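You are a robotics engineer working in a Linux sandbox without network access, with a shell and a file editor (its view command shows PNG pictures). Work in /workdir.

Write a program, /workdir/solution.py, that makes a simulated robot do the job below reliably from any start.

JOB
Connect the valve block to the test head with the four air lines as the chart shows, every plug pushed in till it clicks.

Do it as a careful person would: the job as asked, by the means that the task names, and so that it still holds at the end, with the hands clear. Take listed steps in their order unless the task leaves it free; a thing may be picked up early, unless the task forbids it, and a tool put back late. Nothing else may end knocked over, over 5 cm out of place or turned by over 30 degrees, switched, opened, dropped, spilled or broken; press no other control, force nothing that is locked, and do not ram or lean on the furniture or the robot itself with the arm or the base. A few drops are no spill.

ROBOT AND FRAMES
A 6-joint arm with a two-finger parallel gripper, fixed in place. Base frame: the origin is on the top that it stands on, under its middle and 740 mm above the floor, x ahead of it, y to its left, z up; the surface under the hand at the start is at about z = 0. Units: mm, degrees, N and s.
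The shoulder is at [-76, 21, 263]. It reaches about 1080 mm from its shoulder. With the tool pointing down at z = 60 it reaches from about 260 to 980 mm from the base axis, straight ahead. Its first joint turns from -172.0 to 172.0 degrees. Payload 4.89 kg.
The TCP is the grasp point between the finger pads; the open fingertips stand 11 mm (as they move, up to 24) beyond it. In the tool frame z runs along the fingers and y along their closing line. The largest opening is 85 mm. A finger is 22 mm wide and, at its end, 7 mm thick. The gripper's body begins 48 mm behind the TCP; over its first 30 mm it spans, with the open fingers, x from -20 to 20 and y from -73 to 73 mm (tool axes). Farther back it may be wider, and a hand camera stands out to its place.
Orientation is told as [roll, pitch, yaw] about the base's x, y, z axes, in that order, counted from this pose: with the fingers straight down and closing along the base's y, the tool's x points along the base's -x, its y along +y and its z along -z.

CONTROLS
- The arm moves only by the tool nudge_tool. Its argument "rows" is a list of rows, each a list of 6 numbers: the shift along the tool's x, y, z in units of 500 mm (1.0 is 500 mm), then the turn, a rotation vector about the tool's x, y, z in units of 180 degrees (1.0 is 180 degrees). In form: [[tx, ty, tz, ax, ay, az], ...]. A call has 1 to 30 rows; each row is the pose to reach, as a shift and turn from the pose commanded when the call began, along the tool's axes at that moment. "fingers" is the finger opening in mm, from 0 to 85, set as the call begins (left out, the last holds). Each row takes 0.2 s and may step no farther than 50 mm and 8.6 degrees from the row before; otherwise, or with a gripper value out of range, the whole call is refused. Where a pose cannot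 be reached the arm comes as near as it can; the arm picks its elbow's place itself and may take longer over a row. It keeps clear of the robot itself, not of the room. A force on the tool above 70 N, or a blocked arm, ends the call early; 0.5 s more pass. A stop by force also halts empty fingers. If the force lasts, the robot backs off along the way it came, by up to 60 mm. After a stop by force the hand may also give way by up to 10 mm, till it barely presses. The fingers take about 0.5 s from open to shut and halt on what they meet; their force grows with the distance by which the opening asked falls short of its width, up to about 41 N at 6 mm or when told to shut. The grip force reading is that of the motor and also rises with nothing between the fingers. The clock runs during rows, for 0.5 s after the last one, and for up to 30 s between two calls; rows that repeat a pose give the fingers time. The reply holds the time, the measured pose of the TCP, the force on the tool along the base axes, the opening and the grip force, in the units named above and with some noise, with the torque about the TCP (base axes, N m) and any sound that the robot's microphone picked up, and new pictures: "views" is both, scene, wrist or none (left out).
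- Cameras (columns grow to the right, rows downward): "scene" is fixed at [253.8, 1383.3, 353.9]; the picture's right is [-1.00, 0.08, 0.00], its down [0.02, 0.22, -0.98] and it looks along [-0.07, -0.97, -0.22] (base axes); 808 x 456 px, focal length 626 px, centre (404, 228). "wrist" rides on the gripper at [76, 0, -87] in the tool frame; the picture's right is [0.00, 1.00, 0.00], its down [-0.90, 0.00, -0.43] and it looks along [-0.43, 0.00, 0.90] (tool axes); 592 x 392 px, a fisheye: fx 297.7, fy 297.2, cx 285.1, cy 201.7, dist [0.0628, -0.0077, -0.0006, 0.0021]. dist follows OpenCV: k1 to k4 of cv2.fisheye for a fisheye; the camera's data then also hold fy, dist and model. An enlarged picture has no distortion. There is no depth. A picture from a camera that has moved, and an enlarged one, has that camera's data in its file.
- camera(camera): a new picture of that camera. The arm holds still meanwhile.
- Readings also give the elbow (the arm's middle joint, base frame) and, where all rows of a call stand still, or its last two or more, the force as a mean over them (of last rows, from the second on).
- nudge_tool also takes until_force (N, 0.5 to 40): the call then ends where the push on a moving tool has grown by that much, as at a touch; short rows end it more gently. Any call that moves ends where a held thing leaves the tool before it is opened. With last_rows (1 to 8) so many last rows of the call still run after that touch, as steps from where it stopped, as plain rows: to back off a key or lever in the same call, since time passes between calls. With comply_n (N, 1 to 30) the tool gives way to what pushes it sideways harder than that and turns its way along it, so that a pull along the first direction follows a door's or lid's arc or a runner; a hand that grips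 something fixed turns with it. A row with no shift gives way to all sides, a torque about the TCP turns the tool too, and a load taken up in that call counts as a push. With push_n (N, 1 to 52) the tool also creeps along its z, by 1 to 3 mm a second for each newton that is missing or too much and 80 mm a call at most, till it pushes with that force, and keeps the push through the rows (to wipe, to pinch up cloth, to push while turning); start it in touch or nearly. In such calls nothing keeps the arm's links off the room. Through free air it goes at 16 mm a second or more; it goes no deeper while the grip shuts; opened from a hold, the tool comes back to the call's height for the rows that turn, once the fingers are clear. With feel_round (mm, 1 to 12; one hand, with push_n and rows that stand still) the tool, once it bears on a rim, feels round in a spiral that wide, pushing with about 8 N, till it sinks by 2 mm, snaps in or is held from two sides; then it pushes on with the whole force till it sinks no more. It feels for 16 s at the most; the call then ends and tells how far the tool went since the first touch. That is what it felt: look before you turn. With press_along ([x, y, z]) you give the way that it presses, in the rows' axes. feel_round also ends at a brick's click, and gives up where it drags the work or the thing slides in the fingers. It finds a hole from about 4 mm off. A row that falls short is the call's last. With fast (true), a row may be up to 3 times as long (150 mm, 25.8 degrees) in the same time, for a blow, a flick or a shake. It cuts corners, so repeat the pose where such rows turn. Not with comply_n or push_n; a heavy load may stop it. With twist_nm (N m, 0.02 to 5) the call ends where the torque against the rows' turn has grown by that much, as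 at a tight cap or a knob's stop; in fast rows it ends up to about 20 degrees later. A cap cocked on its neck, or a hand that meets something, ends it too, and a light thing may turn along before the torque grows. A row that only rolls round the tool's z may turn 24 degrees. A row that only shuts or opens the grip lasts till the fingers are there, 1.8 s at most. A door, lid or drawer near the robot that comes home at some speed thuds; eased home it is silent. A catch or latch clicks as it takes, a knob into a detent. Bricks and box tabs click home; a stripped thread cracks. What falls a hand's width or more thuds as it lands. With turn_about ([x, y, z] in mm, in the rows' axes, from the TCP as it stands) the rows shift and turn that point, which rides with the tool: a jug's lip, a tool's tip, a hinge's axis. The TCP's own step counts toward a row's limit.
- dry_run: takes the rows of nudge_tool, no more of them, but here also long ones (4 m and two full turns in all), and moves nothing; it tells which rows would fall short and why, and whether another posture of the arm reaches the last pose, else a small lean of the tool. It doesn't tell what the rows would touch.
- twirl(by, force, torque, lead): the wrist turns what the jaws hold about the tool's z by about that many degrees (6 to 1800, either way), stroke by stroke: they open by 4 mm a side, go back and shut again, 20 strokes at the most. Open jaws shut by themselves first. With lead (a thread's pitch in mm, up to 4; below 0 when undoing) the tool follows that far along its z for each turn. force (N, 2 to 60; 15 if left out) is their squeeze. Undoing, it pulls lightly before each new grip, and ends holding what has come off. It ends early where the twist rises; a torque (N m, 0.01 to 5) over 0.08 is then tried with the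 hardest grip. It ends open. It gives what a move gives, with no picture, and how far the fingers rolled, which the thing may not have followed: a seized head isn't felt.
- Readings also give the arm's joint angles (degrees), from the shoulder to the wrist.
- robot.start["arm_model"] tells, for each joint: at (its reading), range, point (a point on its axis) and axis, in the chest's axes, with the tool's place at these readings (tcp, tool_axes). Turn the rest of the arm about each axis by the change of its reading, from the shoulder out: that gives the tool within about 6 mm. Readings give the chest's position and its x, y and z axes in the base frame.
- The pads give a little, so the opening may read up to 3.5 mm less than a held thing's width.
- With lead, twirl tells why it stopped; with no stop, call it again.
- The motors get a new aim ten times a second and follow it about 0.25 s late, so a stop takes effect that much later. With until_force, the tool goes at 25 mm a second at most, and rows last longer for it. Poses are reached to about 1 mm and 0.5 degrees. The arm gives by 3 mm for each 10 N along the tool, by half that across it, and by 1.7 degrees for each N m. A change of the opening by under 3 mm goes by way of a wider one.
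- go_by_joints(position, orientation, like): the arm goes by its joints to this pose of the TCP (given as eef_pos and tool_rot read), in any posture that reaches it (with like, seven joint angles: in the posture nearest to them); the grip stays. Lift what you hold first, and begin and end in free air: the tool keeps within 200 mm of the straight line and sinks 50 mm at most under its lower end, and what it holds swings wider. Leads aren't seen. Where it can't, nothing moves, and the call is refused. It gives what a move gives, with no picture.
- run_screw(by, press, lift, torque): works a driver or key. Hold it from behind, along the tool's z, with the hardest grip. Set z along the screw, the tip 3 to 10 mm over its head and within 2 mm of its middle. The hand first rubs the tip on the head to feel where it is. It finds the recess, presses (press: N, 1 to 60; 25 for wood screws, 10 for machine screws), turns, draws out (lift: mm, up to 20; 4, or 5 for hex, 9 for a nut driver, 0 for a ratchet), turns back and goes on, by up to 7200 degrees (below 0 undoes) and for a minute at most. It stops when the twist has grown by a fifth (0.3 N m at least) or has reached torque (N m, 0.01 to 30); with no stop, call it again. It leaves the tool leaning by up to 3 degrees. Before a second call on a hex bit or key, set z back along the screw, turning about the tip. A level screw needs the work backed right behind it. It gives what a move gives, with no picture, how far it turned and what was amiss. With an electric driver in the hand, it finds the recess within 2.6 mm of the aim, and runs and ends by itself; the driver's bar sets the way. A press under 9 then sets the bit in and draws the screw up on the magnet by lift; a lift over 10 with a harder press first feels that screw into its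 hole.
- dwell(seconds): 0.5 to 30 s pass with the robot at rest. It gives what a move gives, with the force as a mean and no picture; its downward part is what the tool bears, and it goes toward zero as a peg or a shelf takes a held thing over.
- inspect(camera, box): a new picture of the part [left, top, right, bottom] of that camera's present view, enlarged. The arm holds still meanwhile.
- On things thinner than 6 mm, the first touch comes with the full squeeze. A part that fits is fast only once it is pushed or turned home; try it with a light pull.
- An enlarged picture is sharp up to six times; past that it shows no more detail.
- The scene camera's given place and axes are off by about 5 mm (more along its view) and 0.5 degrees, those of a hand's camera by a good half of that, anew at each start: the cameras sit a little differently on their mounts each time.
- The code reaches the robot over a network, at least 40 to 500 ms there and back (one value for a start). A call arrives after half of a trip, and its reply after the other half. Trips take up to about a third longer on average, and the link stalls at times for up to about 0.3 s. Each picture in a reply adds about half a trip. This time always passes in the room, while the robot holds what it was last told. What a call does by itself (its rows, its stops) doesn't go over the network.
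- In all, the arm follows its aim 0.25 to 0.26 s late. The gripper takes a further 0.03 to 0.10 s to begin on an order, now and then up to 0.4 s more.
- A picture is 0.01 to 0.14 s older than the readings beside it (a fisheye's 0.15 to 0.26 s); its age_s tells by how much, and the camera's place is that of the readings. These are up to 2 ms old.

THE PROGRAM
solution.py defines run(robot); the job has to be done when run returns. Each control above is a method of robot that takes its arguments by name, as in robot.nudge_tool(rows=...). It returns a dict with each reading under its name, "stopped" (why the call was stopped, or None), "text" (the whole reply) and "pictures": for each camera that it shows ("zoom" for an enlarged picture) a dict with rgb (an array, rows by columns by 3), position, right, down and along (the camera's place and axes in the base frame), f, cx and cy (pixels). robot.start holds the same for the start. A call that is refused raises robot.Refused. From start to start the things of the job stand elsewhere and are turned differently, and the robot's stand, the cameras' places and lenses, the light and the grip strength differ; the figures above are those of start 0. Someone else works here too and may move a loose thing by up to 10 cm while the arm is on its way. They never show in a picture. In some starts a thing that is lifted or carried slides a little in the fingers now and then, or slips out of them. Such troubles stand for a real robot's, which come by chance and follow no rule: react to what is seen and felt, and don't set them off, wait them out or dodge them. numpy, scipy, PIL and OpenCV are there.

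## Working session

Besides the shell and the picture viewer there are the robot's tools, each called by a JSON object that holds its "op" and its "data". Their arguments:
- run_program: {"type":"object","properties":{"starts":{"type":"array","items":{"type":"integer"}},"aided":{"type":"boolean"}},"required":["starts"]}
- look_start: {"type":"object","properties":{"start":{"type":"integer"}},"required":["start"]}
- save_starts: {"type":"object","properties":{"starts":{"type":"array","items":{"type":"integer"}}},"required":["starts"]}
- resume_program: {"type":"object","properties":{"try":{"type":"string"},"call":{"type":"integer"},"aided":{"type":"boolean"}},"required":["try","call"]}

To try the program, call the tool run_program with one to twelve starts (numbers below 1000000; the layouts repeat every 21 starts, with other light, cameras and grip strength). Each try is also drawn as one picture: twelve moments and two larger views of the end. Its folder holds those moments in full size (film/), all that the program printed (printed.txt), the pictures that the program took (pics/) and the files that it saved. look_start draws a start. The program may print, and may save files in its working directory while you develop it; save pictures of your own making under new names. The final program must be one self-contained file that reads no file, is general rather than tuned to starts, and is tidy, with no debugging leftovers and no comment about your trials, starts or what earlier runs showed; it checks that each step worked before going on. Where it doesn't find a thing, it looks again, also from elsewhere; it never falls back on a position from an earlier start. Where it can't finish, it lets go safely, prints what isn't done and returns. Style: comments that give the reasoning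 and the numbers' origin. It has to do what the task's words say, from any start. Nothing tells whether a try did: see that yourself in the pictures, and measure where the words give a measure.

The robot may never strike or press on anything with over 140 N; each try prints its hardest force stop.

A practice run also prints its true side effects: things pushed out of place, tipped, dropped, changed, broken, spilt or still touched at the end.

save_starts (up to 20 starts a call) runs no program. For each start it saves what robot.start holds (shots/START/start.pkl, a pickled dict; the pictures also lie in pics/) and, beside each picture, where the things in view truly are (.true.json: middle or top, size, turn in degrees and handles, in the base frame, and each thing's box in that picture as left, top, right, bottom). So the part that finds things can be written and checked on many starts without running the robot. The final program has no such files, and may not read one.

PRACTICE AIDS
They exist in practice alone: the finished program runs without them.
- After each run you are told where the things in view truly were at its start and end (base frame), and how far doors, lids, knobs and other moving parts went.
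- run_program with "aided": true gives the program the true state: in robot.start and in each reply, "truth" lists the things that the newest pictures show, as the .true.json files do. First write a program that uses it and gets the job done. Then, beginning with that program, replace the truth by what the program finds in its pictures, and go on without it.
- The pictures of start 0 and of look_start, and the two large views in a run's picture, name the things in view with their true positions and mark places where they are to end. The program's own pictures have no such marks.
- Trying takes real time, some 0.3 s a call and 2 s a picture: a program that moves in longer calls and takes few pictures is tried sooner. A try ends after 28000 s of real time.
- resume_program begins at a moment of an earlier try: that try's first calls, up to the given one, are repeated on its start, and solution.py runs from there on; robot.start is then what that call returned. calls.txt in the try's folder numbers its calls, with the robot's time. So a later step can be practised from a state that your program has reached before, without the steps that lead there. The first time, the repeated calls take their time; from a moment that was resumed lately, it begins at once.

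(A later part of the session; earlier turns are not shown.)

```bash
cd /workdir; cat src/p3_bench.py src/p4_chart.py
```

```text
# ---------------------------------------------------------------- the ports

# The hardware, measured from pictures: two blocks side by side, each with four
# ports 40 mm apart and 40 mm above the table; a port is a blue ring.
PORT_X = np.array([0, 40, 80, 120, 230, 270, 310, 350], float)
PORT_Z = 40.0
PORTS = np.array([[x, 0, PORT_Z] for x in PORT_X])
RING_RADIUS, BORE_RADIUS = 7.7, 4.3
COLOURS = ("red", "yellow", "green", "blue")


def balanced(rgb):
    """The picture with its cast taken out: most of any view is grey bench or wall."""
    image = rgb.astype(np.float32)
    flat = image[::4, ::4].reshape(-1, 3) + 1
    light = flat.sum(1)
    flat = flat[(light > 0.6 * np.percentile(light, 80)) & (flat.max(1) < 250)]
    if len(flat) < 50:
        return image
    cast = np.median(flat / flat.mean(1, keepdims=True), 0)
    return image / np.clip(cast, 0.75, 1.3).astype(np.float32)


def colourfulness(image):
    """For each line colour, how strongly each pixel has it: 0 grey, about 0.5 pure."""
    r, g, b = np.moveaxis(image, -1, 0)
    light = image.max(-1) + 25  # keeps the grain of dark parts from counting
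    return {"red": (r - g - 1.0 * np.abs(g - b)) / light,
            "yellow": (np.minimum(g - b, 2.0 * (g - b) - (r - g)) - 2.0 * np.maximum(g - r, 0)) / light,
            "green": np.minimum(g - r, 2.0 * (g - b)) / light,
            "blue": np.minimum(b - r, 2.0 * (b - g)) / light}


def blue_rings(view):
    """Pixels at the middles of blue rings with a dark hole."""
    blue = colourfulness(balanced(view.rgb))["blue"]
    grey = view.rgb.mean(2)
    found = []
    for level in (0.18, 0.28, 0.38):
        labels, _ = ndimage.label(blue > level, np.ones((3, 3)))
        for k, box in enumerate(ndimage.find_objects(labels)):
            ring = labels[box] == k + 1
            disc = ndimage.binary_fill_holes(ring)
            hole = disc & ~ring
            if hole.sum() < 3 or not 0.04 < hole.sum() / disc.sum() < 0.6 or disc.mean() < 0.5:
                continue
            corner = np.array([box[1].start, box[0].start])
            middle, inner = (np.argwhere(m).mean(0)[::-1] for m in (disc, hole))
            centred = norm(middle - inner) < 0.15 * np.sqrt(disc.sum())
            dark = grey[box][hole].min() < np.median(grey[box][ring])
            if centred and dark and all(norm(corner + middle - f) > 4 for f in found):
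                found.append(corner + middle)
    return np.array(found).reshape(-1, 2)


def port_places(bench):
    """The eight ports for bench = (x, y, z of the first port, heading of the row)."""
    return bench[:3] + PORT_X[:, None] * direction(bench[3])


def match_ports(view, rings):
    """The bench whose row of ports explains most of the rings, or None."""
    rings = rings[view.rays(rings)[:, 2] < -0.05]
    points = view.on_plane(rings, PORT_Z)
    best = (0, 0, None)
    for a, b in itertools.permutations(range(len(rings)), 2):
        along = points[b] - points[a]
        if np.cross(along, points[a] - view.pos)[2] <= 0:  # ports are seen from the front
            continue
        for i, j in itertools.combinations(range(8), 2):
            scale = norm(along) / (PORT_X[j] - PORT_X[i])
            if j - i < 3 or not 0.88 < scale < 1.12:
                continue
            places = points[a] + (PORT_X - PORT_X[i])[:, None] * unit(along) * scale
            miss = norm(view.project(places)[:, None] - rings) * view.pixel_size(places)[:, None]
            hit = miss.min(1) < 3.0
            if (hit.sum(), -miss.min(1)[hit].sum()) > best[:2]:
                guess = np.array([*places[0], heading_of(along)])
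                best = (hit.sum(), -miss.min(1)[hit].sum(), (guess, hit, rings[miss.argmin(1)]))
    if best[0] < 6:
        return None
    guess, hit, seen = best[2]

    def misfit(bench):
        pixels = (view.project(port_places(bench)) - seen)[hit]
        return np.append(pixels.ravel(), (bench[2] - PORT_Z) / 20)

    return least_squares(misfit, guess).x


def scan_for_ports(arm, camera, picture, share):
    """The row of ports to about 2 cm, from enlarged parts of a camera's view, each this
    share of its width; None if it isn't there."""
    size = np.array(picture["rgb"].shape[1::-1])
    tiles = itertools.product(np.linspace(0.2, 0.8, 5), np.linspace(0.3, 0.7, 3))
    for tile in sorted(tiles, key=lambda t: norm(np.array(t) - (0.5, 0.55))):
        view = View(arm.zoom(camera, picture, size * np.array([tile]), 0, share * size))
        bench = match_ports(view, blue_rings(view))
        if bench is not None:
            return bench
    return None


def find_bench(arm, room):
    """The row of ports, roughly.  Hoses can hide it from the fixed camera; then the hand's
    camera looks where that one aims, from its side of the bench and high over the chart."""
    picture = arm.robot.start["pictures"]["scene"]
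    bench = scan_for_ports(arm, "scene", picture, 0.38)
    if bench is not None:
        return bench
    fixed = View(picture)
    aim = fixed.on_plane(fixed.centre, 110.0) * (1, 1, 0)
    for ahead, aside in itertools.product((0, -150, 150), (-45, 45, 0)):
        heading = heading_of(fixed.axes[2]) + aside
        target = aim + ahead * direction(heading)
        places = [target - back * direction(heading) + 450 * Z for back in (330, 250, 170)]
        if room.look_from(places, target, (heading, heading - 20, heading + 20)) is not None:
            bench = scan_for_ports(arm, "wrist", arm.picture, 0.45)
            if bench is not None:
                return bench
    raise Trouble("neither camera finds the ports")


def ring_near(view, place, along, reach=4.0):
    """The pixel at the middle of the port ring within `reach` of `place`, or None."""
    step, half = 0.25, RING_RADIUS + 2.5
    corners = place + (half + reach) * np.array([along + Z, along - Z, Z - along, -along - Z])
    if not view.inside(view.project(corners)).all():
        return None
    image, _, _ = view.patch(place, along, Z, (half + reach,) * 2, step)
    blue = image[..., 2] - image[..., 0]
    grid = np.arange(-half, half + 1e-6, step)
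    r = np.hypot(*np.meshgrid(grid, grid))
    model = ((r > BORE_RADIUS) & (r < RING_RADIUS)).astype(np.float32)
    model = cv2.GaussianBlur(model, (0, 0), max(0.9 * view.pixel_size(place), 0.4) / step)
    fit = cv2.matchTemplate(blue, model, cv2.TM_CCOEFF_NORMED)
    j, i = np.unravel_index(fit.argmax(), fit.shape)
    if fit[j, i] < 0.8 or min(i, j) == 0 or max(i, j) == len(fit) - 1:
        return None

    def peak(a, b, c):
        return 0.5 * (a - c) / (a - 2 * b + c)

    right = (i + peak(*fit[j, i - 1:i + 2])) * step - reach
    down = (j + peak(*fit[j - 1:j + 2, i])) * step - reach
    return view.project(place + right * along - down * Z)


def between_fingers(mount, views):
    """The pixel midway between the open fingers, where their outlines mirror each other.
    They are the only thing that is dark in all the views."""
    step, reach = 0.25, 48
    light = np.max([view.moved(mount.pos, mount.axes).patch(HALF_PAD * X, Y, Z, (70, 16), step)[0].mean(2)
                    for view in views], 0)
    dark = np.clip(2.8 - 4 * light / np.percentile(light, 80), 0, 1).astype(np.float32)
    fit = cv2.matchTemplate(dark, dark[:, ::-1][:, reach:-reach].copy(), cv2.TM_CCOEFF_NORMED)[0]
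    return mount.project(HALF_PAD * X + (fit.argmax() - reach) * step / 2 * Y) if fit.max() > 0.8 else None


def fit_bench(bench, views, mount, middle):
    """The bench and the hand camera's mounting error that best explain the rings in these
    views and the pixel `middle` between the fingers; also each ring's misfit in mm."""

    def unpack(x):
        """The bench, the mounting error, and by how much each view's place is misread."""
        return np.insert(x[:3], 2, PORT_Z), x[3:9], x[9:].reshape(-1, 3)

    def misfit(x):
        bench, error, shifts = unpack(x)
        pixels = [view.corrected(error).project(port_places(bench) + shift) for view, shift in zip(views, shifts)]
        off = [(pixels[j][k] - pixel) * size for j, k, pixel, size in seen]
        aside = 0 if middle is None else (mount.corrected(error).project(HALF_PAD * X) - middle)[0]
        # A ring is good to 0.2 mm and a view's place to 0.5; the mount is off by about 3 mm and 0.3 degrees.
        return np.concatenate(off + [0.2 * x[9:] / 0.5, 0.2 * error[:3] / 3.0, 0.2 * error[3:] / 0.3, [0.5 * aside]])

    x = np.concatenate([np.delete(bench, 2), np.zeros(6 + 3 * len(views))])
    for reach in (8.0, 3.0):
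        (bench, error, _), seen = unpack(x), []
        for (j, view), (k, place) in itertools.product(enumerate(views), enumerate(port_places(bench))):
            pixel = ring_near(view.corrected(error), place, direction(bench[3]), reach)
            if pixel is not None:
                seen.append((j, k, pixel, view.pixel_size(place)))
        if len(seen) < 4:
            raise Trouble("the hand's camera doesn't see the ports")
        x = least_squares(misfit, x, loss="soft_l1", f_scale=0.3).x
    return *unpack(x)[:2], norm(misfit(x)[:2 * len(seen)].reshape(-1, 2))


def use_bench(arm, bench):
    arm.set_frame(bench[:3] * (1, 1, 0), turn(Z, bench[3]))


def measure_bench(arm, room, bench):
    """Set up the bench frame; return close views of the ports' labels.

    The ports are seen from several sides, which also shows how the hand's camera
    sits on its mount."""
    use_bench(arm, bench)
    middle = np.array([175, 0, PORT_Z])
    for place in ((175, -340, 290), (175, -300, 380), (100, -380, 250)):
        view = room.look_from(room.around(np.array(place)), middle, (90, 70, 110))
        if view is None:
            continue
        ends = view.project([(-70, -30, 0), (420, -30, 0), (-70, 30, 80), (420, 30, 80)])
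        close = arm.raw_view(arm.zoom("wrist", arm.picture, ends, 0, 100))
        bench = match_ports(close, blue_rings(close))
        if bench is not None:
            break
    else:
        raise Trouble("the hand's camera doesn't find the ports")
    use_bench(arm, bench)
    room.margin = 25.0
    views, labels = [arm.raw_view(arm.picture)], []
    for place, heading, labelled in (
            ((330, -230, 210), 125, None), ((290, -210, 180), 90, 290), ((190, -130, 270), 90, None),
            ((60, -210, 180), 90, 60), ((20, -230, 210), 60, None),
            ((230, -280, 200), 90, 290), ((120, -280, 200), 90, 60)):
        view = room.look_from(room.around(np.array(place), 80), middle, (heading, heading - 15, heading + 15))
        if view is None:
            continue
        views.append(arm.raw_view(arm.picture))
        if labelled is not None:
            block = view.project([(labelled - 90, 0, 25), (labelled + 90, 0, 80)])
            labels.append(arm.raw_view(arm.zoom("wrist", arm.picture, block, 0, 50)))
        if len(views) >= 6 and len(labels) >= 2:
            bench, error, misses = fit_bench(bench, views + labels, arm.mount, between_fingers(arm.mount, views))
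            if (misses < 0.6).sum() >= 24:
                use_bench(arm, bench)
                arm.camera_error, room.margin = error, 15.0
                return [arm.rectified(view) for view in labels]
    raise Trouble("the pictures of the ports don't agree")


# ---------------------------------------------------------------- the chart

def bars_in(view):
    """For each colour the ends (left, right as seen upright) of its bar on the chart:
    a straight band with a dark box at either end."""
    image = balanced(view.rgb)
    grey, bars = image.mean(2), {}
    for colour, strength in colourfulness(image).items():
        labels, _ = ndimage.label(strength > 0.17)
        for k, box in enumerate(ndimage.find_objects(labels)):
            pixels = np.argwhere(labels[box] == k + 1)[:, ::-1] + (box[1].start, box[0].start)
            if len(pixels) < 150:
                continue
            middle = pixels.mean(0)
            variance, axes = np.linalg.eigh(np.cov((pixels - middle).T))
            width, length = np.sqrt(12 * variance)
            along = axes[:, 1] * np.sign(axes[:, 1] @ view.axes[:2] @ np.cross(view.axes[2], Z))
            ends = middle + 0.5 * length * np.array([-along, along])
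            beyond = middle + 0.52 * length * np.array([-along, along])
            side = np.array([-along[1], along[0]]) * 1.1 * width
            paper = sample(grey, middle + 0.4 * length * along + np.array([side, -side])).min()
            filled = len(pixels) / (width * length)
            if 8 < length / width < 30 and filled > 0.85 and sample(grey, beyond).max() < 0.65 * paper:
                bars[colour] = ends
    return bars


# The chart's print, measured from pictures: bars 226 mm long and 52 mm apart on a
# board that leans back to 62 degrees, a number left of each bar and a word right of it.
BAR_LENGTH, ROW_PITCH, LOWEST_ROW, CHART_SLOPE = 226.0, 52.0, 36.0, 62.0
CHART_BOX = np.array([[-195, 237, -15, 305, -220, 0]], float)
LABEL_Z = 62.0  # of the labels over the ports


def place_chart(view, bars):
    """The chart's origin and axes (right, up, out) and its colours from the bottom up;
    None if the bars don't make a chart."""
    order = sorted(bars, key=lambda colour: view.rays(bars[colour].mean(0))[2])
    seen = np.array([bars[colour] for colour in order])
    model = np.array([[(side * BAR_LENGTH / 2, LOWEST_ROW + row * ROW_PITCH, 0) for side in (-1, 1)]
                      for row in range(4)])

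    def frame(x):
        return np.array([x[0], x[1], 0]), turn(Z, x[2]) @ turn(X, x[3])

    def misfit(x):
        origin, axes = frame(x)
        return np.append(view.project(origin + model @ axes.T) - seen, x[3] - CHART_SLOPE)

    left, right = view.on_plane(seen[0], 35.0)
    fit = least_squares(misfit, [*(left + right)[:2] / 2, heading_of(right - left), CHART_SLOPE])
    origin, axes = frame(fit.x)
    return (origin, axes, order) if np.abs(fit.fun[:-1]).max() * view.pixel_size(origin) < 6 else None


def likeness(chart_view, middle, axes, half_width, label_views, port):
    """How well the print at `middle` on the chart matches the label over this port."""
    best = -1.0
    place = np.array([PORT_X[port], 0, LABEL_Z])
    for view in label_views:
        if view.inside(view.project(place), 25):
            label = view.patch(place, X, Z, (18.5, 8.5), 0.4)[0].min(2)
            for scale in np.arange(2.2, 3.1, 0.1):  # the chart's print is so much larger
                half = (min(half_width / scale, 16.4), 5.6)
                print_ = chart_view.patch(middle, axes[:, 0], axes[:, 1], np.multiply(half, scale), 0.4 * scale)
                best = max(best, cv2.matchTemplate(label, print_[0].min(2), cv2.TM_CCOEFF_NORMED).max())
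    return best


def match_chart(view, chart, label_views):
    """For each colour its two ports (valve, head), or None if the reading is in doubt.
    The chart is compared with the blocks' own labels, which are in the same type."""
    origin, axes, order = chart
    ports = []
    for x, half_width, block in ((-137.5, 21, range(4)), (159.0, 41, range(4, 8))):
        score = np.array([[likeness(view, origin + axes @ (x, LOWEST_ROW + row * ROW_PITCH, 0), axes,
                                    half_width, label_views, port) for port in block] for row in range(4)])
        rows, picks = linear_sum_assignment(-score)
        # A line may hang over one label; three clear matches settle the fourth.
        if np.sum((score[rows, picks] > 0.8) & (score.argmax(1) == picks)) < 3:
            return None
        ports.append([block[k] for k in picks])
    return dict(zip(order, zip(*ports)))


def read_chart(arm, room, label_views):
    """The chart stands left of the blocks and behind them; it is looked for there
    first, then farther round."""
    for place, target in (((-40, -200, 330), (-220, 160, 130)), ((-80, -240, 380), (-260, 140, 130)),
                          ((0, -240, 380), (-100, 200, 130)), ((100, -240, 400), (150, 250, 130))):
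        heading = heading_of(np.subtract(target, place))
        wide = room.look_from(room.around(np.array(place)), target, (heading, heading - 15, heading + 15))
        bars = {} if wide is None else bars_in(wide)
        if len(bars) < 4:
            continue
        ends = np.concatenate(list(bars.values()))
        view = arm.view(arm.zoom("wrist", arm.picture, ends, 0.55 * np.ptp(ends[:, 0]), 50))
        bars = bars_in(view)
        chart = place_chart(view, bars) if len(bars) == 4 else None
        wiring = None if chart is None else match_chart(view, chart, label_views)
        if wiring is not None:
            room.chart = (chart[0], chart[1], CHART_BOX)
            return wiring
    raise Trouble("the chart can't be read")
```

{"op": "run_program", "data": {"starts": [3068,3070,3072,3073,3076,3078,3079,3080,3081,3082,3084,3086]}}

```text
start 3068: the program ran to its end; ended at 537 s after 319 calls; force stops 0; side effects: none; picture: runs/065_start3068/film.png
truly, at the start (base frame, mm): blue air line middle [399.0, 326.0, 5.0]; blue air plug middle [662.0, 244.0, 7.0], turned -110.0 degrees; blue air plug middle [129.0, 369.0, 7.0], turned 88.0 degrees; yellow air line middle [512.0, 342.0, 4.0]; yellow air plug middle [784.0, 372.0, 7.0], turned -78.0 degrees; yellow air plug middle [241.0, 379.0, 8.0], turned 130.0 degrees; green air line middle [303.0, 256.0, 4.0]; green air plug middle [580.0, 243.0, 7.0], turned 84.0 degrees; green air plug middle [27.0, 267.0, 7.0], turned 86.0 degrees; red air line middle [491.0, 420.0, 4.0]; red air plug middle [767.0, 438.0, 7.0], turned 91.0 degrees; red air plug middle [214.0, 412.0, 7.0], turned -91.0 degrees
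truly, at the end (base frame, mm): blue air line middle [403.0, 369.0, 25.0]; blue air plug middle [575.0, 246.0, 40.0], turned -177.0 degrees; blue air plug middle [265.0, 246.0, 40.0], turned -173.0 degrees; yellow air line middle [417.0, 381.0, 22.0]; yellow air plug middle [535.0, 247.0, 40.0], turned -180.0 degrees; yellow air plug middle [345.0, 246.0, 40.0], turned -3.0 degrees; green air line middle [368.0, 376.0, 20.0]; green air plug middle [495.0, 246.0, 40.0], turned 178.0 degrees; green air plug middle [225.0, 247.0, 40.0], turned 139.0 degrees; red air line middle [394.0, 388.0, 25.0]; red air plug middle [455.0, 246.0, 40.0], turned -5.0 degrees; red air plug middle [305.0, 246.0, 40.0], turned 1.0 degrees
the green line has been moved to free its plug
the red plug has clicked into the head's second port
the red plug has clicked into valve port 4
the blue plug has clicked into the head's third port
the blue line has been moved to free its plug
the blue plug has clicked into valve port 1
the yellow line has been moved to free its plug
the yellow plug has clicked into the head's first port
the yellow plug has clicked into valve port 2
the green plug has clicked into the head's fourth port
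the green line has been moved to free its plug
the green plug has clicked into valve port 3
all four lines are connected as the chart shows

start 3070: the program ran to its end; ended at 588 s after 358 calls; force stops 0; side effects: none; picture: runs/065_start3070/film.png
truly, at the start (base frame, mm): blue air line middle [610.0, 316.0, 6.0]; blue air plug middle [880.0, 376.0, 7.0], turned -80.0 degrees; blue air plug middle [337.0, 272.0, 8.0], turned -157.0 degrees; yellow air line middle [415.0, 360.0, 4.0]; yellow air plug middle [689.0, 369.0, 7.0], turned 77.0 degrees; yellow air plug middle [139.0, 368.0, 7.0], turned 86.0 degrees; green air line middle [488.0, 220.0, 4.0]; green air plug middle [763.0, 198.0, 7.0], turned 76.0 degrees; green air plug middle [212.0, 243.0, 7.0], turned 82.0 degrees; red air line middle [569.0, 364.0, 5.0]; red air plug middle [838.0, 304.0, 7.0], turned 73.0 degrees; red air plug middle [295.0, 399.0, 7.0], turned -97.0 degrees
truly, at the end (base frame, mm): blue air line middle [513.0, 322.0, 22.0]; blue air plug middle [674.0, 197.0, 40.0], turned 11.0 degrees; blue air plug middle [365.0, 196.0, 40.0], turned -6.0 degrees; yellow air line middle [528.0, 335.0, 23.0]; yellow air plug middle [635.0, 196.0, 40.0], turned -17.0 degrees; yellow air plug middle [445.0, 197.0, 40.0], turned 19.0 degrees; green air line middle [495.0, 270.0, 19.0]; green air plug middle [596.0, 196.0, 41.0], turned 24.0 degrees; green air plug middle [325.0, 197.0, 40.0], turned -176.0 degrees; red air line middle [475.0, 336.0, 21.0]; red air plug middle [555.0, 196.0, 40.0], turned -3.0 degrees; red air plug middle [405.0, 196.0, 40.0], turned 1.0 degrees
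the red plug has clicked into the head's second port
the red plug has clicked into valve port 4
the blue plug has clicked into the head's third port
the blue plug has clicked into valve port 1
the yellow plug has clicked into valve port 2
the yellow plug has clicked into the head's first port
the green line has been moved to free its plug
the green plug has clicked into valve port 3
the green line has been moved to free its plug
the green line has been moved to free its plug
the green plug has clicked into the head's fourth port
all four lines are connected as the chart shows

start 3072: the program ran to its end; ended at 805 s after 377 calls; force stops 0; side effects: none; picture: runs/065_start3072/film.png
truly, at the start (base frame, mm): blue air line middle [353.0, -385.0, 36.0]; blue air plug middle [198.0, -572.0, 96.0], turned -66.0 degrees; blue air plug middle [402.0, -125.0, 7.0], turned 174.0 degrees; yellow air line middle [496.0, -506.0, 4.0]; yellow air plug middle [511.0, -782.0, 7.0], turned -169.0 degrees; yellow air plug middle [481.0, -230.0, 7.0], turned 1.0 degrees; green air line middle [320.0, -395.0, 4.0]; green air plug middle [350.0, -670.0, 7.0], turned -4.0 degrees; green air plug middle [291.0, -120.0, 7.0], turned 2.0 degrees; red air line middle [376.0, -513.0, 4.0]; red air plug middle [424.0, -785.0, 7.0], turned 4.0 degrees; red air plug middle [329.0, -241.0, 7.0], turned -168.0 degrees
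truly, at the end (base frame, mm): blue air line middle [418.0, -407.0, 22.0]; blue air plug middle [296.0, -575.0, 40.0], turned 92.0 degrees; blue air plug middle [296.0, -265.0, 40.0], turned 86.0 degrees; yellow air line middle [429.0, -408.0, 24.0]; yellow air plug middle [296.0, -535.0, 40.0], turned -101.0 degrees; yellow air plug middle [296.0, -344.0, 40.0], turned -91.0 degrees; green air line middle [422.0, -366.0, 18.0]; green air plug middle [296.0, -495.0, 40.0], turned -89.0 degrees; green air plug middle [296.0, -225.0, 40.0], turned -91.0 degrees; red air line middle [435.0, -393.0, 23.0]; red air plug middle [296.0, -455.0, 40.0], turned 89.0 degrees; red air plug middle [296.0, -305.0, 40.0], turned 91.0 degrees
the blue line has been moved to free its plug
the red line has been moved to free its plug
the yellow plug has clicked into the head's first port
the yellow line has been moved to free its plug
the yellow plug has clicked into valve port 2
the blue line has been moved to free its plug
the blue plug has clicked into the head's third port
the blue plug has clicked into valve port 1
the red plug has clicked into the head's second port
the red plug has clicked into valve port 4
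the green line has been moved to free its plug
the green plug has clicked into valve port 3
the green plug has clicked into the head's fourth port
all four lines are connected as the chart shows

start 3073: the program ran to its end; ended at 419 s after 270 calls; force stops 0; side effects: none; picture: runs/065_start3073/film.png
truly, at the start (base frame, mm): blue air line middle [685.0, 280.0, 5.0]; blue air plug middle [961.0, 262.0, 7.0], turned -93.0 degrees; blue air plug middle [410.0, 291.0, 7.0], turned 91.0 degrees; yellow air line middle [551.0, 400.0, 4.0]; yellow air plug middle [827.0, 416.0, 7.0], turned -79.0 degrees; yellow air plug middle [275.0, 384.0, 7.0], turned 91.0 degrees; green air line middle [657.0, 276.0, 4.0]; green air plug middle [929.0, 330.0, 7.0], turned -77.0 degrees; green air plug middle [384.0, 231.0, 7.0], turned 89.0 degrees; red air line middle [656.0, 351.0, 4.0]; red air plug middle [931.0, 378.0, 7.0], turned 93.0 degrees; red air plug middle [381.0, 324.0, 7.0], turned -84.0 degrees
truly, at the end (base frame, mm): blue air line middle [564.0, 319.0, 18.0]; blue air plug middle [725.0, 196.0, 40.0], turned -177.0 degrees; blue air plug middle [415.0, 196.0, 40.0], turned 180.0 degrees; yellow air line middle [557.0, 326.0, 21.0]; yellow air plug middle [685.0, 196.0, 40.0], turned -147.0 degrees; yellow air plug middle [495.0, 196.0, 40.0], turned 4.0 degrees; green air line middle [512.0, 327.0, 20.0]; green air plug middle [645.0, 196.0, 40.0], turned 179.0 degrees; green air plug middle [375.0, 195.0, 40.0], turned 3.0 degrees; red air line middle [515.0, 336.0, 24.0]; red air plug middle [605.0, 197.0, 40.0], turned 167.0 degrees; red air plug middle [455.0, 196.0, 40.0], turned 0.0 degrees
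the green line has been moved to free its plug
the yellow plug has clicked into valve port 2
the yellow plug has clicked into the head's first port
the red plug has clicked into the head's second port
the red plug has clicked into valve port 4
the blue line has been moved to free its plug
the blue plug has clicked into valve port 1
the blue plug has clicked into the head's third port
the green plug has clicked into the head's fourth port
the green plug has clicked into valve port 3
all four lines are connected as the chart shows

start 3076: the program ran to its end; ended at 416 s after 248 calls; force stops 0; side effects: none; picture: runs/065_start3076/film.png
truly, at the start (base frame, mm): blue air line middle [390.0, -511.0, 4.0]; blue air plug middle [387.0, -787.0, 7.0], turned -4.0 degrees; blue air plug middle [393.0, -234.0, 7.0], turned -2.0 degrees; yellow air line middle [463.0, -412.0, 4.0]; yellow air plug middle [485.0, -687.0, 7.0], turned 3.0 degrees; yellow air plug middle [418.0, -141.0, 7.0], turned 13.0 degrees; green air line middle [357.0, -492.0, 4.0]; green air plug middle [352.0, -768.0, 7.0], turned -10.0 degrees; green air plug middle [363.0, -216.0, 7.0], turned -5.0 degrees; red air line middle [459.0, -465.0, 5.0]; red air plug middle [422.0, -734.0, 7.0], turned 179.0 degrees; red air plug middle [565.0, -214.0, -8.0], turned 39.0 degrees
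truly, at the end (base frame, mm): blue air line middle [419.0, -514.0, 19.0]; blue air plug middle [296.0, -675.0, 40.0], turned 96.0 degrees; blue air plug middle [296.0, -365.0, 40.0], turned 81.0 degrees; yellow air line middle [426.0, -507.0, 23.0]; yellow air plug middle [296.0, -635.0, 40.0], turned 102.0 degrees; yellow air plug middle [296.0, -445.0, 40.0], turned 15.0 degrees; green air line middle [427.0, -462.0, 20.0]; green air plug middle [296.0, -595.0, 40.0], turned 92.0 degrees; green air plug middle [296.0, -325.0, 40.0], turned 91.0 degrees; red air line middle [436.0, -469.0, 21.0]; red air plug middle [296.0, -555.0, 40.0], turned 93.0 degrees; red air plug middle [296.0, -405.0, 40.0], turned -84.0 degrees
the red line has been moved to free its plug
the red plug has clicked into valve port 4
the red plug has clicked into the head's second port
the yellow plug has clicked into valve port 2
the yellow plug has clicked into the head's first port
the blue plug has clicked into valve port 1
the blue plug has clicked into the head's third port
the green plug has clicked into the head's fourth port
the green plug has clicked into valve port 3
all four lines are connected as the chart shows

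start 3078: the program ran to its end; ended at 503 s after 291 calls; force stops 0; side effects: none; picture: runs/065_start3078/film.png
truly, at the start (base frame, mm): blue air line middle [533.0, 379.0, 7.0]; blue air plug middle [794.0, 454.0, 7.0], turned 115.0 degrees; blue air plug middle [261.0, 342.0, 7.0], turned -84.0 degrees; yellow air line middle [502.0, 342.0, 5.0]; yellow air plug middle [776.0, 361.0, 7.0], turned -93.0 degrees; yellow air plug middle [246.0, 257.0, 7.0], turned 133.0 degrees; green air line middle [375.0, 307.0, 4.0]; green air plug middle [652.0, 304.0, 7.0], turned 80.0 degrees; green air plug middle [99.0, 311.0, 7.0], turned 87.0 degrees; red air line middle [436.0, 382.0, 7.0]; red air plug middle [711.0, 374.0, 7.0], turned -93.0 degrees; red air plug middle [162.0, 416.0, 7.0], turned 81.0 degrees
truly, at the end (base frame, mm): blue air line middle [403.0, 368.0, 21.0]; blue air plug middle [575.0, 246.0, 40.0], turned 0.0 degrees; blue air plug middle [265.0, 247.0, 40.0], turned 0.0 degrees; yellow air line middle [409.0, 382.0, 23.0]; yellow air plug middle [535.0, 247.0, 40.0], turned 158.0 degrees; yellow air plug middle [345.0, 247.0, 40.0], turned -177.0 degrees; green air line middle [373.0, 375.0, 20.0]; green air plug middle [495.0, 246.0, 40.0], turned -179.0 degrees; green air plug middle [225.0, 246.0, 40.0], turned 177.0 degrees; red air line middle [390.0, 387.0, 21.0]; red air plug middle [455.0, 246.0, 40.0], turned -179.0 degrees; red air plug middle [305.0, 246.0, 40.0], turned 179.0 degrees
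the yellow line has been moved to free its plug
the red plug has clicked into the head's second port
the red line has been moved to free its plug
the blue line has been moved to free its plug
the blue plug has clicked into the head's third port
the blue plug has clicked into valve port 1
the red plug has clicked into valve port 4
the yellow plug has clicked into valve port 2
the yellow plug has clicked into the head's first port
the green plug has clicked into the head's fourth port
the green plug has clicked into valve port 3
all four lines are connected as the chart shows

start 3079: the program ran to its end; ended at 378 s after 246 calls; force stops 0; side effects: none; picture: runs/065_start3079/film.png
truly, at the start (base frame, mm): blue air line middle [621.0, 353.0, 4.0]; blue air plug middle [896.0, 371.0, 7.0], turned 91.0 degrees; blue air plug middle [345.0, 335.0, 7.0], turned 92.0 degrees; yellow air line middle [410.0, 396.0, 4.0]; yellow air plug middle [686.0, 412.0, 7.0], turned -79.0 degrees; yellow air plug middle [134.0, 381.0, 7.0], turned 91.0 degrees; green air line middle [523.0, 312.0, 4.0]; green air plug middle [799.0, 329.0, 7.0], turned 85.0 degrees; green air plug middle [247.0, 296.0, 7.0], turned 90.0 degrees; red air line middle [579.0, 429.0, 4.0]; red air plug middle [855.0, 446.0, 7.0], turned 91.0 degrees; red air plug middle [303.0, 412.0, 7.0], turned -86.0 degrees
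truly, at the end (base frame, mm): blue air line middle [511.0, 369.0, 19.0]; blue air plug middle [675.0, 246.0, 40.0], turned -178.0 degrees; blue air plug middle [365.0, 246.0, 40.0], turned 4.0 degrees; yellow air line middle [508.0, 379.0, 23.0]; yellow air plug middle [635.0, 247.0, 40.0], turned -57.0 degrees; yellow air plug middle [445.0, 246.0, 40.0], turned 0.0 degrees; green air line middle [466.0, 376.0, 20.0]; green air plug middle [595.0, 246.0, 40.0], turned -4.0 degrees; green air plug middle [325.0, 246.0, 40.0], turned -179.0 degrees; red air line middle [473.0, 386.0, 21.0]; red air plug middle [555.0, 246.0, 40.0], turned -160.0 degrees; red air plug middle [405.0, 246.0, 40.0], turned 0.0 degrees
the red line has been moved to free its plug
the red plug has clicked into the head's second port
the red plug has clicked into valve port 4
the yellow plug has clicked into valve port 2
the yellow plug has clicked into the head's first port
the blue plug has clicked into the head's third port
the blue plug has clicked into valve port 1
the green plug has clicked into valve port 3
the green plug has clicked into the head's fourth port
all four lines are connected as the chart shows

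start 3080: the program ran to its end; ended at 490 s after 262 calls; force stops 0; side effects: none; picture: runs/065_start3080/film.png
truly, at the start (base frame, mm): blue air line middle [315.0, -526.0, 4.0]; blue air plug middle [270.0, -799.0, 7.0], turned 173.0 degrees; blue air plug middle [395.0, -263.0, 7.0], turned 155.0 degrees; yellow air line middle [494.0, -396.0, 4.0]; yellow air plug middle [495.0, -672.0, 7.0], turned -172.0 degrees; yellow air plug middle [494.0, -119.0, 7.0], turned -2.0 degrees; green air line middle [370.0, -526.0, 5.0]; green air plug middle [388.0, -802.0, 7.0], turned -179.0 degrees; green air plug middle [314.0, -258.0, 8.0], turned 36.0 degrees; red air line middle [439.0, -491.0, 4.0]; red air plug middle [448.0, -767.0, 7.0], turned -1.0 degrees; red air plug middle [430.0, -214.0, 7.0], turned -177.0 degrees; air line chart middle [44.0, -855.0, 133.0], turned 114.0 degrees
truly, at the end (base frame, mm): blue air line middle [419.0, -461.0, 19.0]; blue air plug middle [296.0, -625.0, 40.0], turned 95.0 degrees; blue air plug middle [296.0, -315.0, 40.0], turned 79.0 degrees; yellow air line middle [430.0, -463.0, 21.0]; yellow air plug middle [296.0, -585.0, 40.0], turned 98.0 degrees; yellow air plug middle [296.0, -395.0, 40.0], turned -86.0 degrees; green air line middle [423.0, -422.0, 19.0]; green air plug middle [297.0, -545.0, 40.0], turned -95.0 degrees; green air plug middle [297.0, -275.0, 40.0], turned -85.0 degrees; red air line middle [437.0, -425.0, 23.0]; red air plug middle [296.0, -505.0, 40.0], turned -140.0 degrees; red air plug middle [296.0, -355.0, 40.0], turned -88.0 degrees
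the green line has been moved to free its plug
the yellow plug has clicked into valve port 2
the yellow plug has clicked into the head's first port
the red plug has clicked into the head's second port
the red plug has clicked into valve port 4
the green plug has clicked into valve port 3
the green plug has clicked into the head's fourth port
the blue plug has clicked into valve port 1
the blue plug has clicked into the head's third port
all four lines are connected as the chart shows

start 3081: the program ran to its end; ended at 423 s after 298 calls; force stops 0; side effects: none; picture: runs/065_start3081/film.png
truly, at the start (base frame, mm): blue air line middle [145.0, 357.0, 4.0]; blue air plug middle [338.0, 556.0, 7.0], turned 133.0 degrees; blue air plug middle [-47.0, 159.0, 7.0], turned 134.0 degrees; yellow air line middle [56.0, 520.0, 4.0]; yellow air plug middle [245.0, 722.0, 7.0], turned -36.0 degrees; yellow air plug middle [-134.0, 319.0, 7.0], turned 135.0 degrees; green air line middle [167.0, 442.0, 4.0]; green air plug middle [370.0, 630.0, 7.0], turned 125.0 degrees; green air plug middle [-36.0, 254.0, 7.0], turned 130.0 degrees; red air line middle [87.0, 494.0, 4.0]; red air plug middle [277.0, 695.0, 7.0], turned 134.0 degrees; red air plug middle [-104.0, 294.0, 7.0], turned -43.0 degrees
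truly, at the end (base frame, mm): blue air line middle [69.0, 451.0, 21.0]; blue air plug middle [268.0, 474.0, 40.0], turned -140.0 degrees; blue air plug middle [49.0, 255.0, 40.0], turned 16.0 degrees; yellow air line middle [57.0, 450.0, 21.0]; yellow air plug middle [240.0, 446.0, 40.0], turned -104.0 degrees; yellow air plug middle [106.0, 311.0, 40.0], turned 48.0 degrees; green air line middle [28.0, 418.0, 20.0]; green air plug middle [212.0, 418.0, 40.0], turned -135.0 degrees; green air plug middle [21.0, 227.0, 40.0], turned 50.0 degrees; red air line middle [26.0, 431.0, 23.0]; red air plug middle [184.0, 390.0, 40.0], turned -176.0 degrees; red air plug middle [77.0, 283.0, 40.0], turned 48.0 degrees
the yellow plug has clicked into the head's first port
the yellow plug has clicked into valve port 2
the red plug has clicked into the head's second port
the red plug has clicked into valve port 4
the green line has been moved to free its plug
the green plug has clicked into the head's fourth port
the green plug has clicked into valve port 3
the blue line has been moved to free its plug
the blue plug has clicked into the head's third port
the blue plug has clicked into valve port 1
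all four lines are connected as the chart shows

start 3082: the program ran to its end; ended at 420 s after 276 calls; force stops 0; side effects: none; picture: runs/065_start3082/film.png
truly, at the start (base frame, mm): blue air line middle [452.0, -563.0, 4.0]; blue air plug middle [402.0, -835.0, 7.0], turned -19.0 degrees; blue air plug middle [519.0, -295.0, 7.0], turned -21.0 degrees; yellow air line middle [422.0, -415.0, 4.0]; yellow air plug middle [407.0, -691.0, 7.0], turned -6.0 degrees; yellow air plug middle [435.0, -138.0, 7.0], turned -7.0 degrees; green air line middle [313.0, -610.0, 4.0]; green air plug middle [273.0, -884.0, 7.0], turned -17.0 degrees; green air plug middle [353.0, -336.0, 7.0], turned -11.0 degrees; red air line middle [480.0, -538.0, 8.0]; red air plug middle [507.0, -814.0, 7.0], turned 3.0 degrees; red air plug middle [442.0, -263.0, 7.0], turned -175.0 degrees
truly, at the end (base frame, mm): blue air line middle [418.0, -501.0, 24.0]; blue air plug middle [297.0, -674.0, 40.0], turned 95.0 degrees; blue air plug middle [296.0, -365.0, 40.0], turned 84.0 degrees; yellow air line middle [429.0, -510.0, 26.0]; yellow air plug middle [296.0, -635.0, 40.0], turned -136.0 degrees; yellow air plug middle [296.0, -445.0, 40.0], turned -93.0 degrees; green air line middle [425.0, -466.0, 20.0]; green air plug middle [296.0, -595.0, 40.0], turned 28.0 degrees; green air plug middle [296.0, -325.0, 40.0], turned 93.0 degrees; red air line middle [436.0, -474.0, 23.0]; red air plug middle [296.0, -555.0, 40.0], turned -90.0 degrees; red air plug middle [296.0, -405.0, 40.0], turned -90.0 degrees
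the red plug has clicked into valve port 4
the red line has been moved to free its plug
the blue plug has clicked into the head's third port
the blue plug has clicked into valve port 1
the red plug has clicked into the head's second port
the yellow line has been moved to free its plug
the yellow plug has clicked into valve port 2
the yellow plug has clicked into the head's first port
the green plug has clicked into valve port 3
the green plug has clicked into the head's fourth port
all four lines are connected as the chart shows

start 3084: the program ran to its end; ended at 505 s after 307 calls; force stops 0; side effects: none; picture: runs/065_start3084/film.png
truly, at the start (base frame, mm): blue air line middle [450.0, 235.0, 4.0]; blue air plug middle [721.0, 192.0, 7.0], turned 83.0 degrees; blue air plug middle [178.0, 280.0, 7.0], turned 84.0 degrees; yellow air line middle [579.0, 258.0, 10.0]; yellow air plug middle [846.0, 327.0, 7.0], turned -79.0 degrees; yellow air plug middle [308.0, 204.0, 7.0], turned 97.0 degrees; green air line middle [581.0, 290.0, 4.0]; green air plug middle [850.0, 237.0, 7.0], turned 84.0 degrees; green air plug middle [314.0, 360.0, 7.0], turned 74.0 degrees; red air line middle [405.0, 329.0, 6.0]; red air plug middle [675.0, 274.0, 7.0], turned -106.0 degrees; red air plug middle [133.0, 380.0, 8.0], turned 96.0 degrees
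truly, at the end (base frame, mm): blue air line middle [466.0, 320.0, 20.0]; blue air plug middle [625.0, 196.0, 40.0], turned -179.0 degrees; blue air plug middle [315.0, 196.0, 40.0], turned 1.0 degrees; yellow air line middle [467.0, 334.0, 22.0]; yellow air plug middle [584.0, 196.0, 40.0], turned 163.0 degrees; yellow air plug middle [395.0, 197.0, 40.0], turned -174.0 degrees; green air line middle [435.0, 323.0, 21.0]; green air plug middle [545.0, 196.0, 40.0], turned 177.0 degrees; green air plug middle [276.0, 196.0, 40.0], turned 151.0 degrees; red air line middle [432.0, 336.0, 25.0]; red air plug middle [505.0, 196.0, 39.0], turned 173.0 degrees; red air plug middle [355.0, 196.0, 40.0], turned -179.0 degrees
the yellow line has been moved to free its plug
the yellow plug has clicked into valve port 2
the yellow plug has clicked into the head's first port
the red plug has clicked into the head's second port
the red line has been moved to free its plug
the red plug has clicked into valve port 4
the green plug has clicked into the head's fourth port
the green plug has clicked into valve port 3
the blue plug has clicked into the head's third port
the blue line has been moved to free its plug
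the blue plug has clicked into valve port 1
all four lines are connected as the chart shows

start 3086: the program ran to its end; ended at 427 s after 292 calls; force stops 0; side effects: none; picture: runs/065_start3086/film.png
truly, at the start (base frame, mm): blue air line middle [598.0, 192.0, 6.0]; blue air plug middle [868.0, 248.0, 8.0], turned 115.0 degrees; blue air plug middle [326.0, 144.0, 8.0], turned -97.0 degrees; yellow air line middle [589.0, 351.0, 4.0]; yellow air plug middle [865.0, 365.0, 7.0], turned -80.0 degrees; yellow air plug middle [312.0, 338.0, 7.0], turned 91.0 degrees; green air line middle [590.0, 219.0, 5.0]; green air plug middle [859.0, 175.0, 7.0], turned -107.0 degrees; green air plug middle [328.0, 176.0, 7.0], turned 115.0 degrees; red air line middle [516.0, 203.0, 5.0]; red air plug middle [786.0, 148.0, 7.0], turned 80.0 degrees; red air plug middle [245.0, 244.0, 7.0], turned -93.0 degrees
truly, at the end (base frame, mm): blue air line middle [571.0, 269.0, 21.0]; blue air plug middle [725.0, 146.0, 40.0], turned 38.0 degrees; blue air plug middle [415.0, 146.0, 39.0], turned -5.0 degrees; yellow air line middle [567.0, 282.0, 27.0]; yellow air plug middle [685.0, 146.0, 40.0], turned -169.0 degrees; yellow air plug middle [495.0, 146.0, 40.0], turned 3.0 degrees; green air line middle [532.0, 272.0, 23.0]; green air plug middle [645.0, 146.0, 40.0], turned 178.0 degrees; green air plug middle [375.0, 146.0, 40.0], turned -178.0 degrees; red air line middle [550.0, 279.0, 26.0]; red air plug middle [605.0, 146.0, 40.0], turned 180.0 degrees; red air plug middle [455.0, 146.0, 40.0], turned -179.0 degrees
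the yellow plug has clicked into valve port 2
the yellow plug has clicked into the head's first port
the green line has been moved to free its plug
the green plug has clicked into the head's fourth port
the green plug has clicked into valve port 3
the blue line has been moved to free its plug
the blue plug has clicked into valve port 1
the red line has been moved to free its plug
the blue plug has clicked into the head's third port
the red plug has clicked into the head's second port
the red plug has clicked into valve port 4
all four lines are connected as the chart shows
```

View /workdir/runs/065_start3086/film.png

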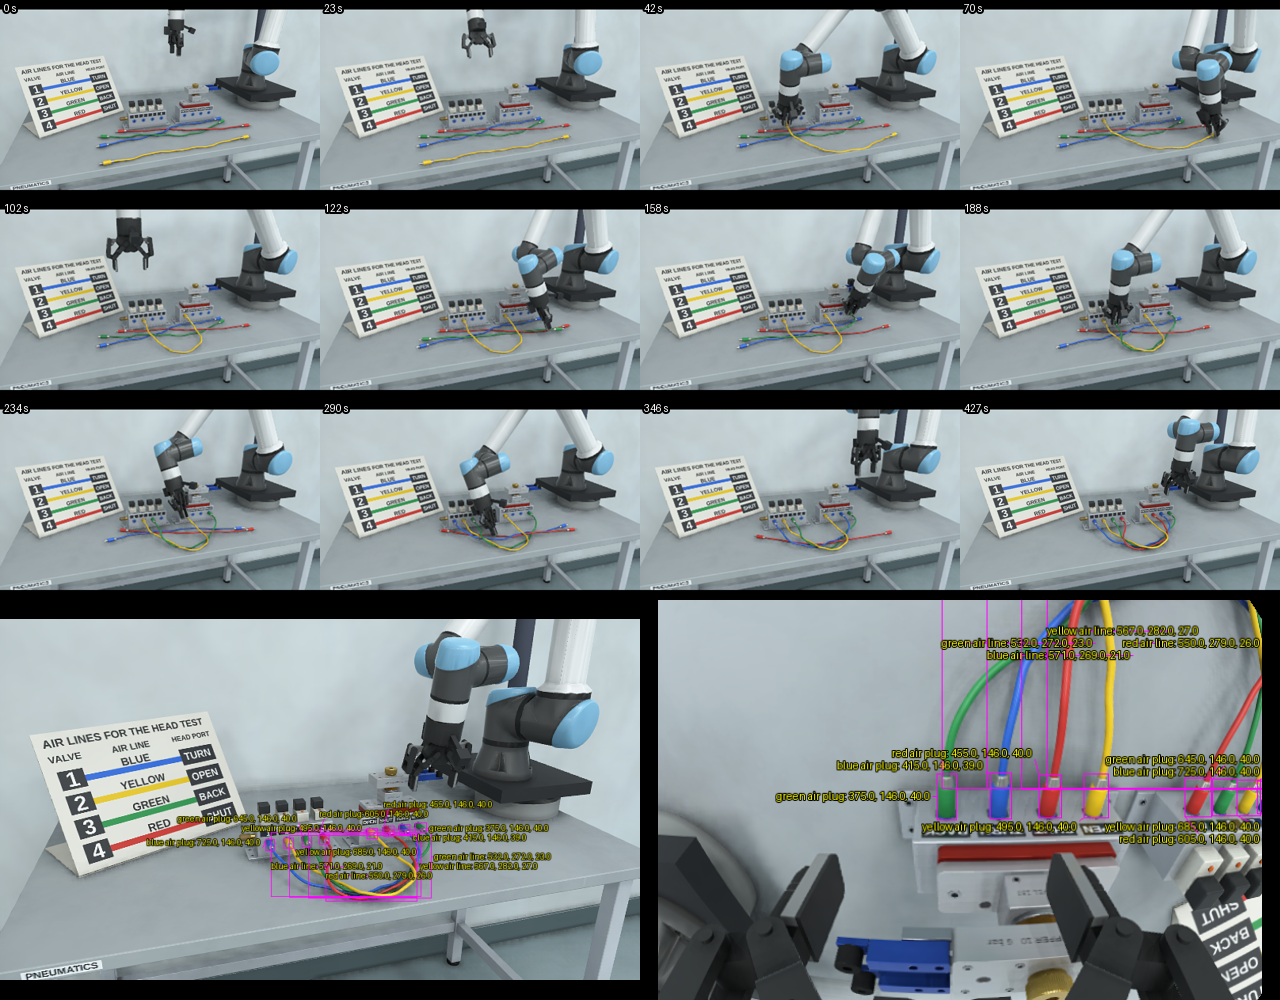

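```bash
cd /workdir; ls runs/065_start3086 runs/065_start3086/film; ls runs/065_start3086/pics | grep png | head -20
```

```text
runs/065_start3086:
calls.txt
film
film.png
pics
printed.txt
solution.py

runs/065_start3086/film:
00_0s.png
01_23s.png
02_42s.png
03_70s.png
04_102s.png
05_122s.png
06_158s.png
07_188s.png
08_234s.png
09_290s.png
10_346s.png
11_427s.png
000_scene.png
000_wrist.png
001_zoom.png
003_wrist.png
004_zoom.png
006_wrist.png
009_wrist.png
010_zoom.png
012_wrist.png
014_wrist.png
016_zoom.png
018_wrist.png
020_wrist.png
022_zoom.png
024_wrist.png
026_wrist.png
029_wrist.png
031_wrist.png
034_wrist.png
044_wrist.png
```

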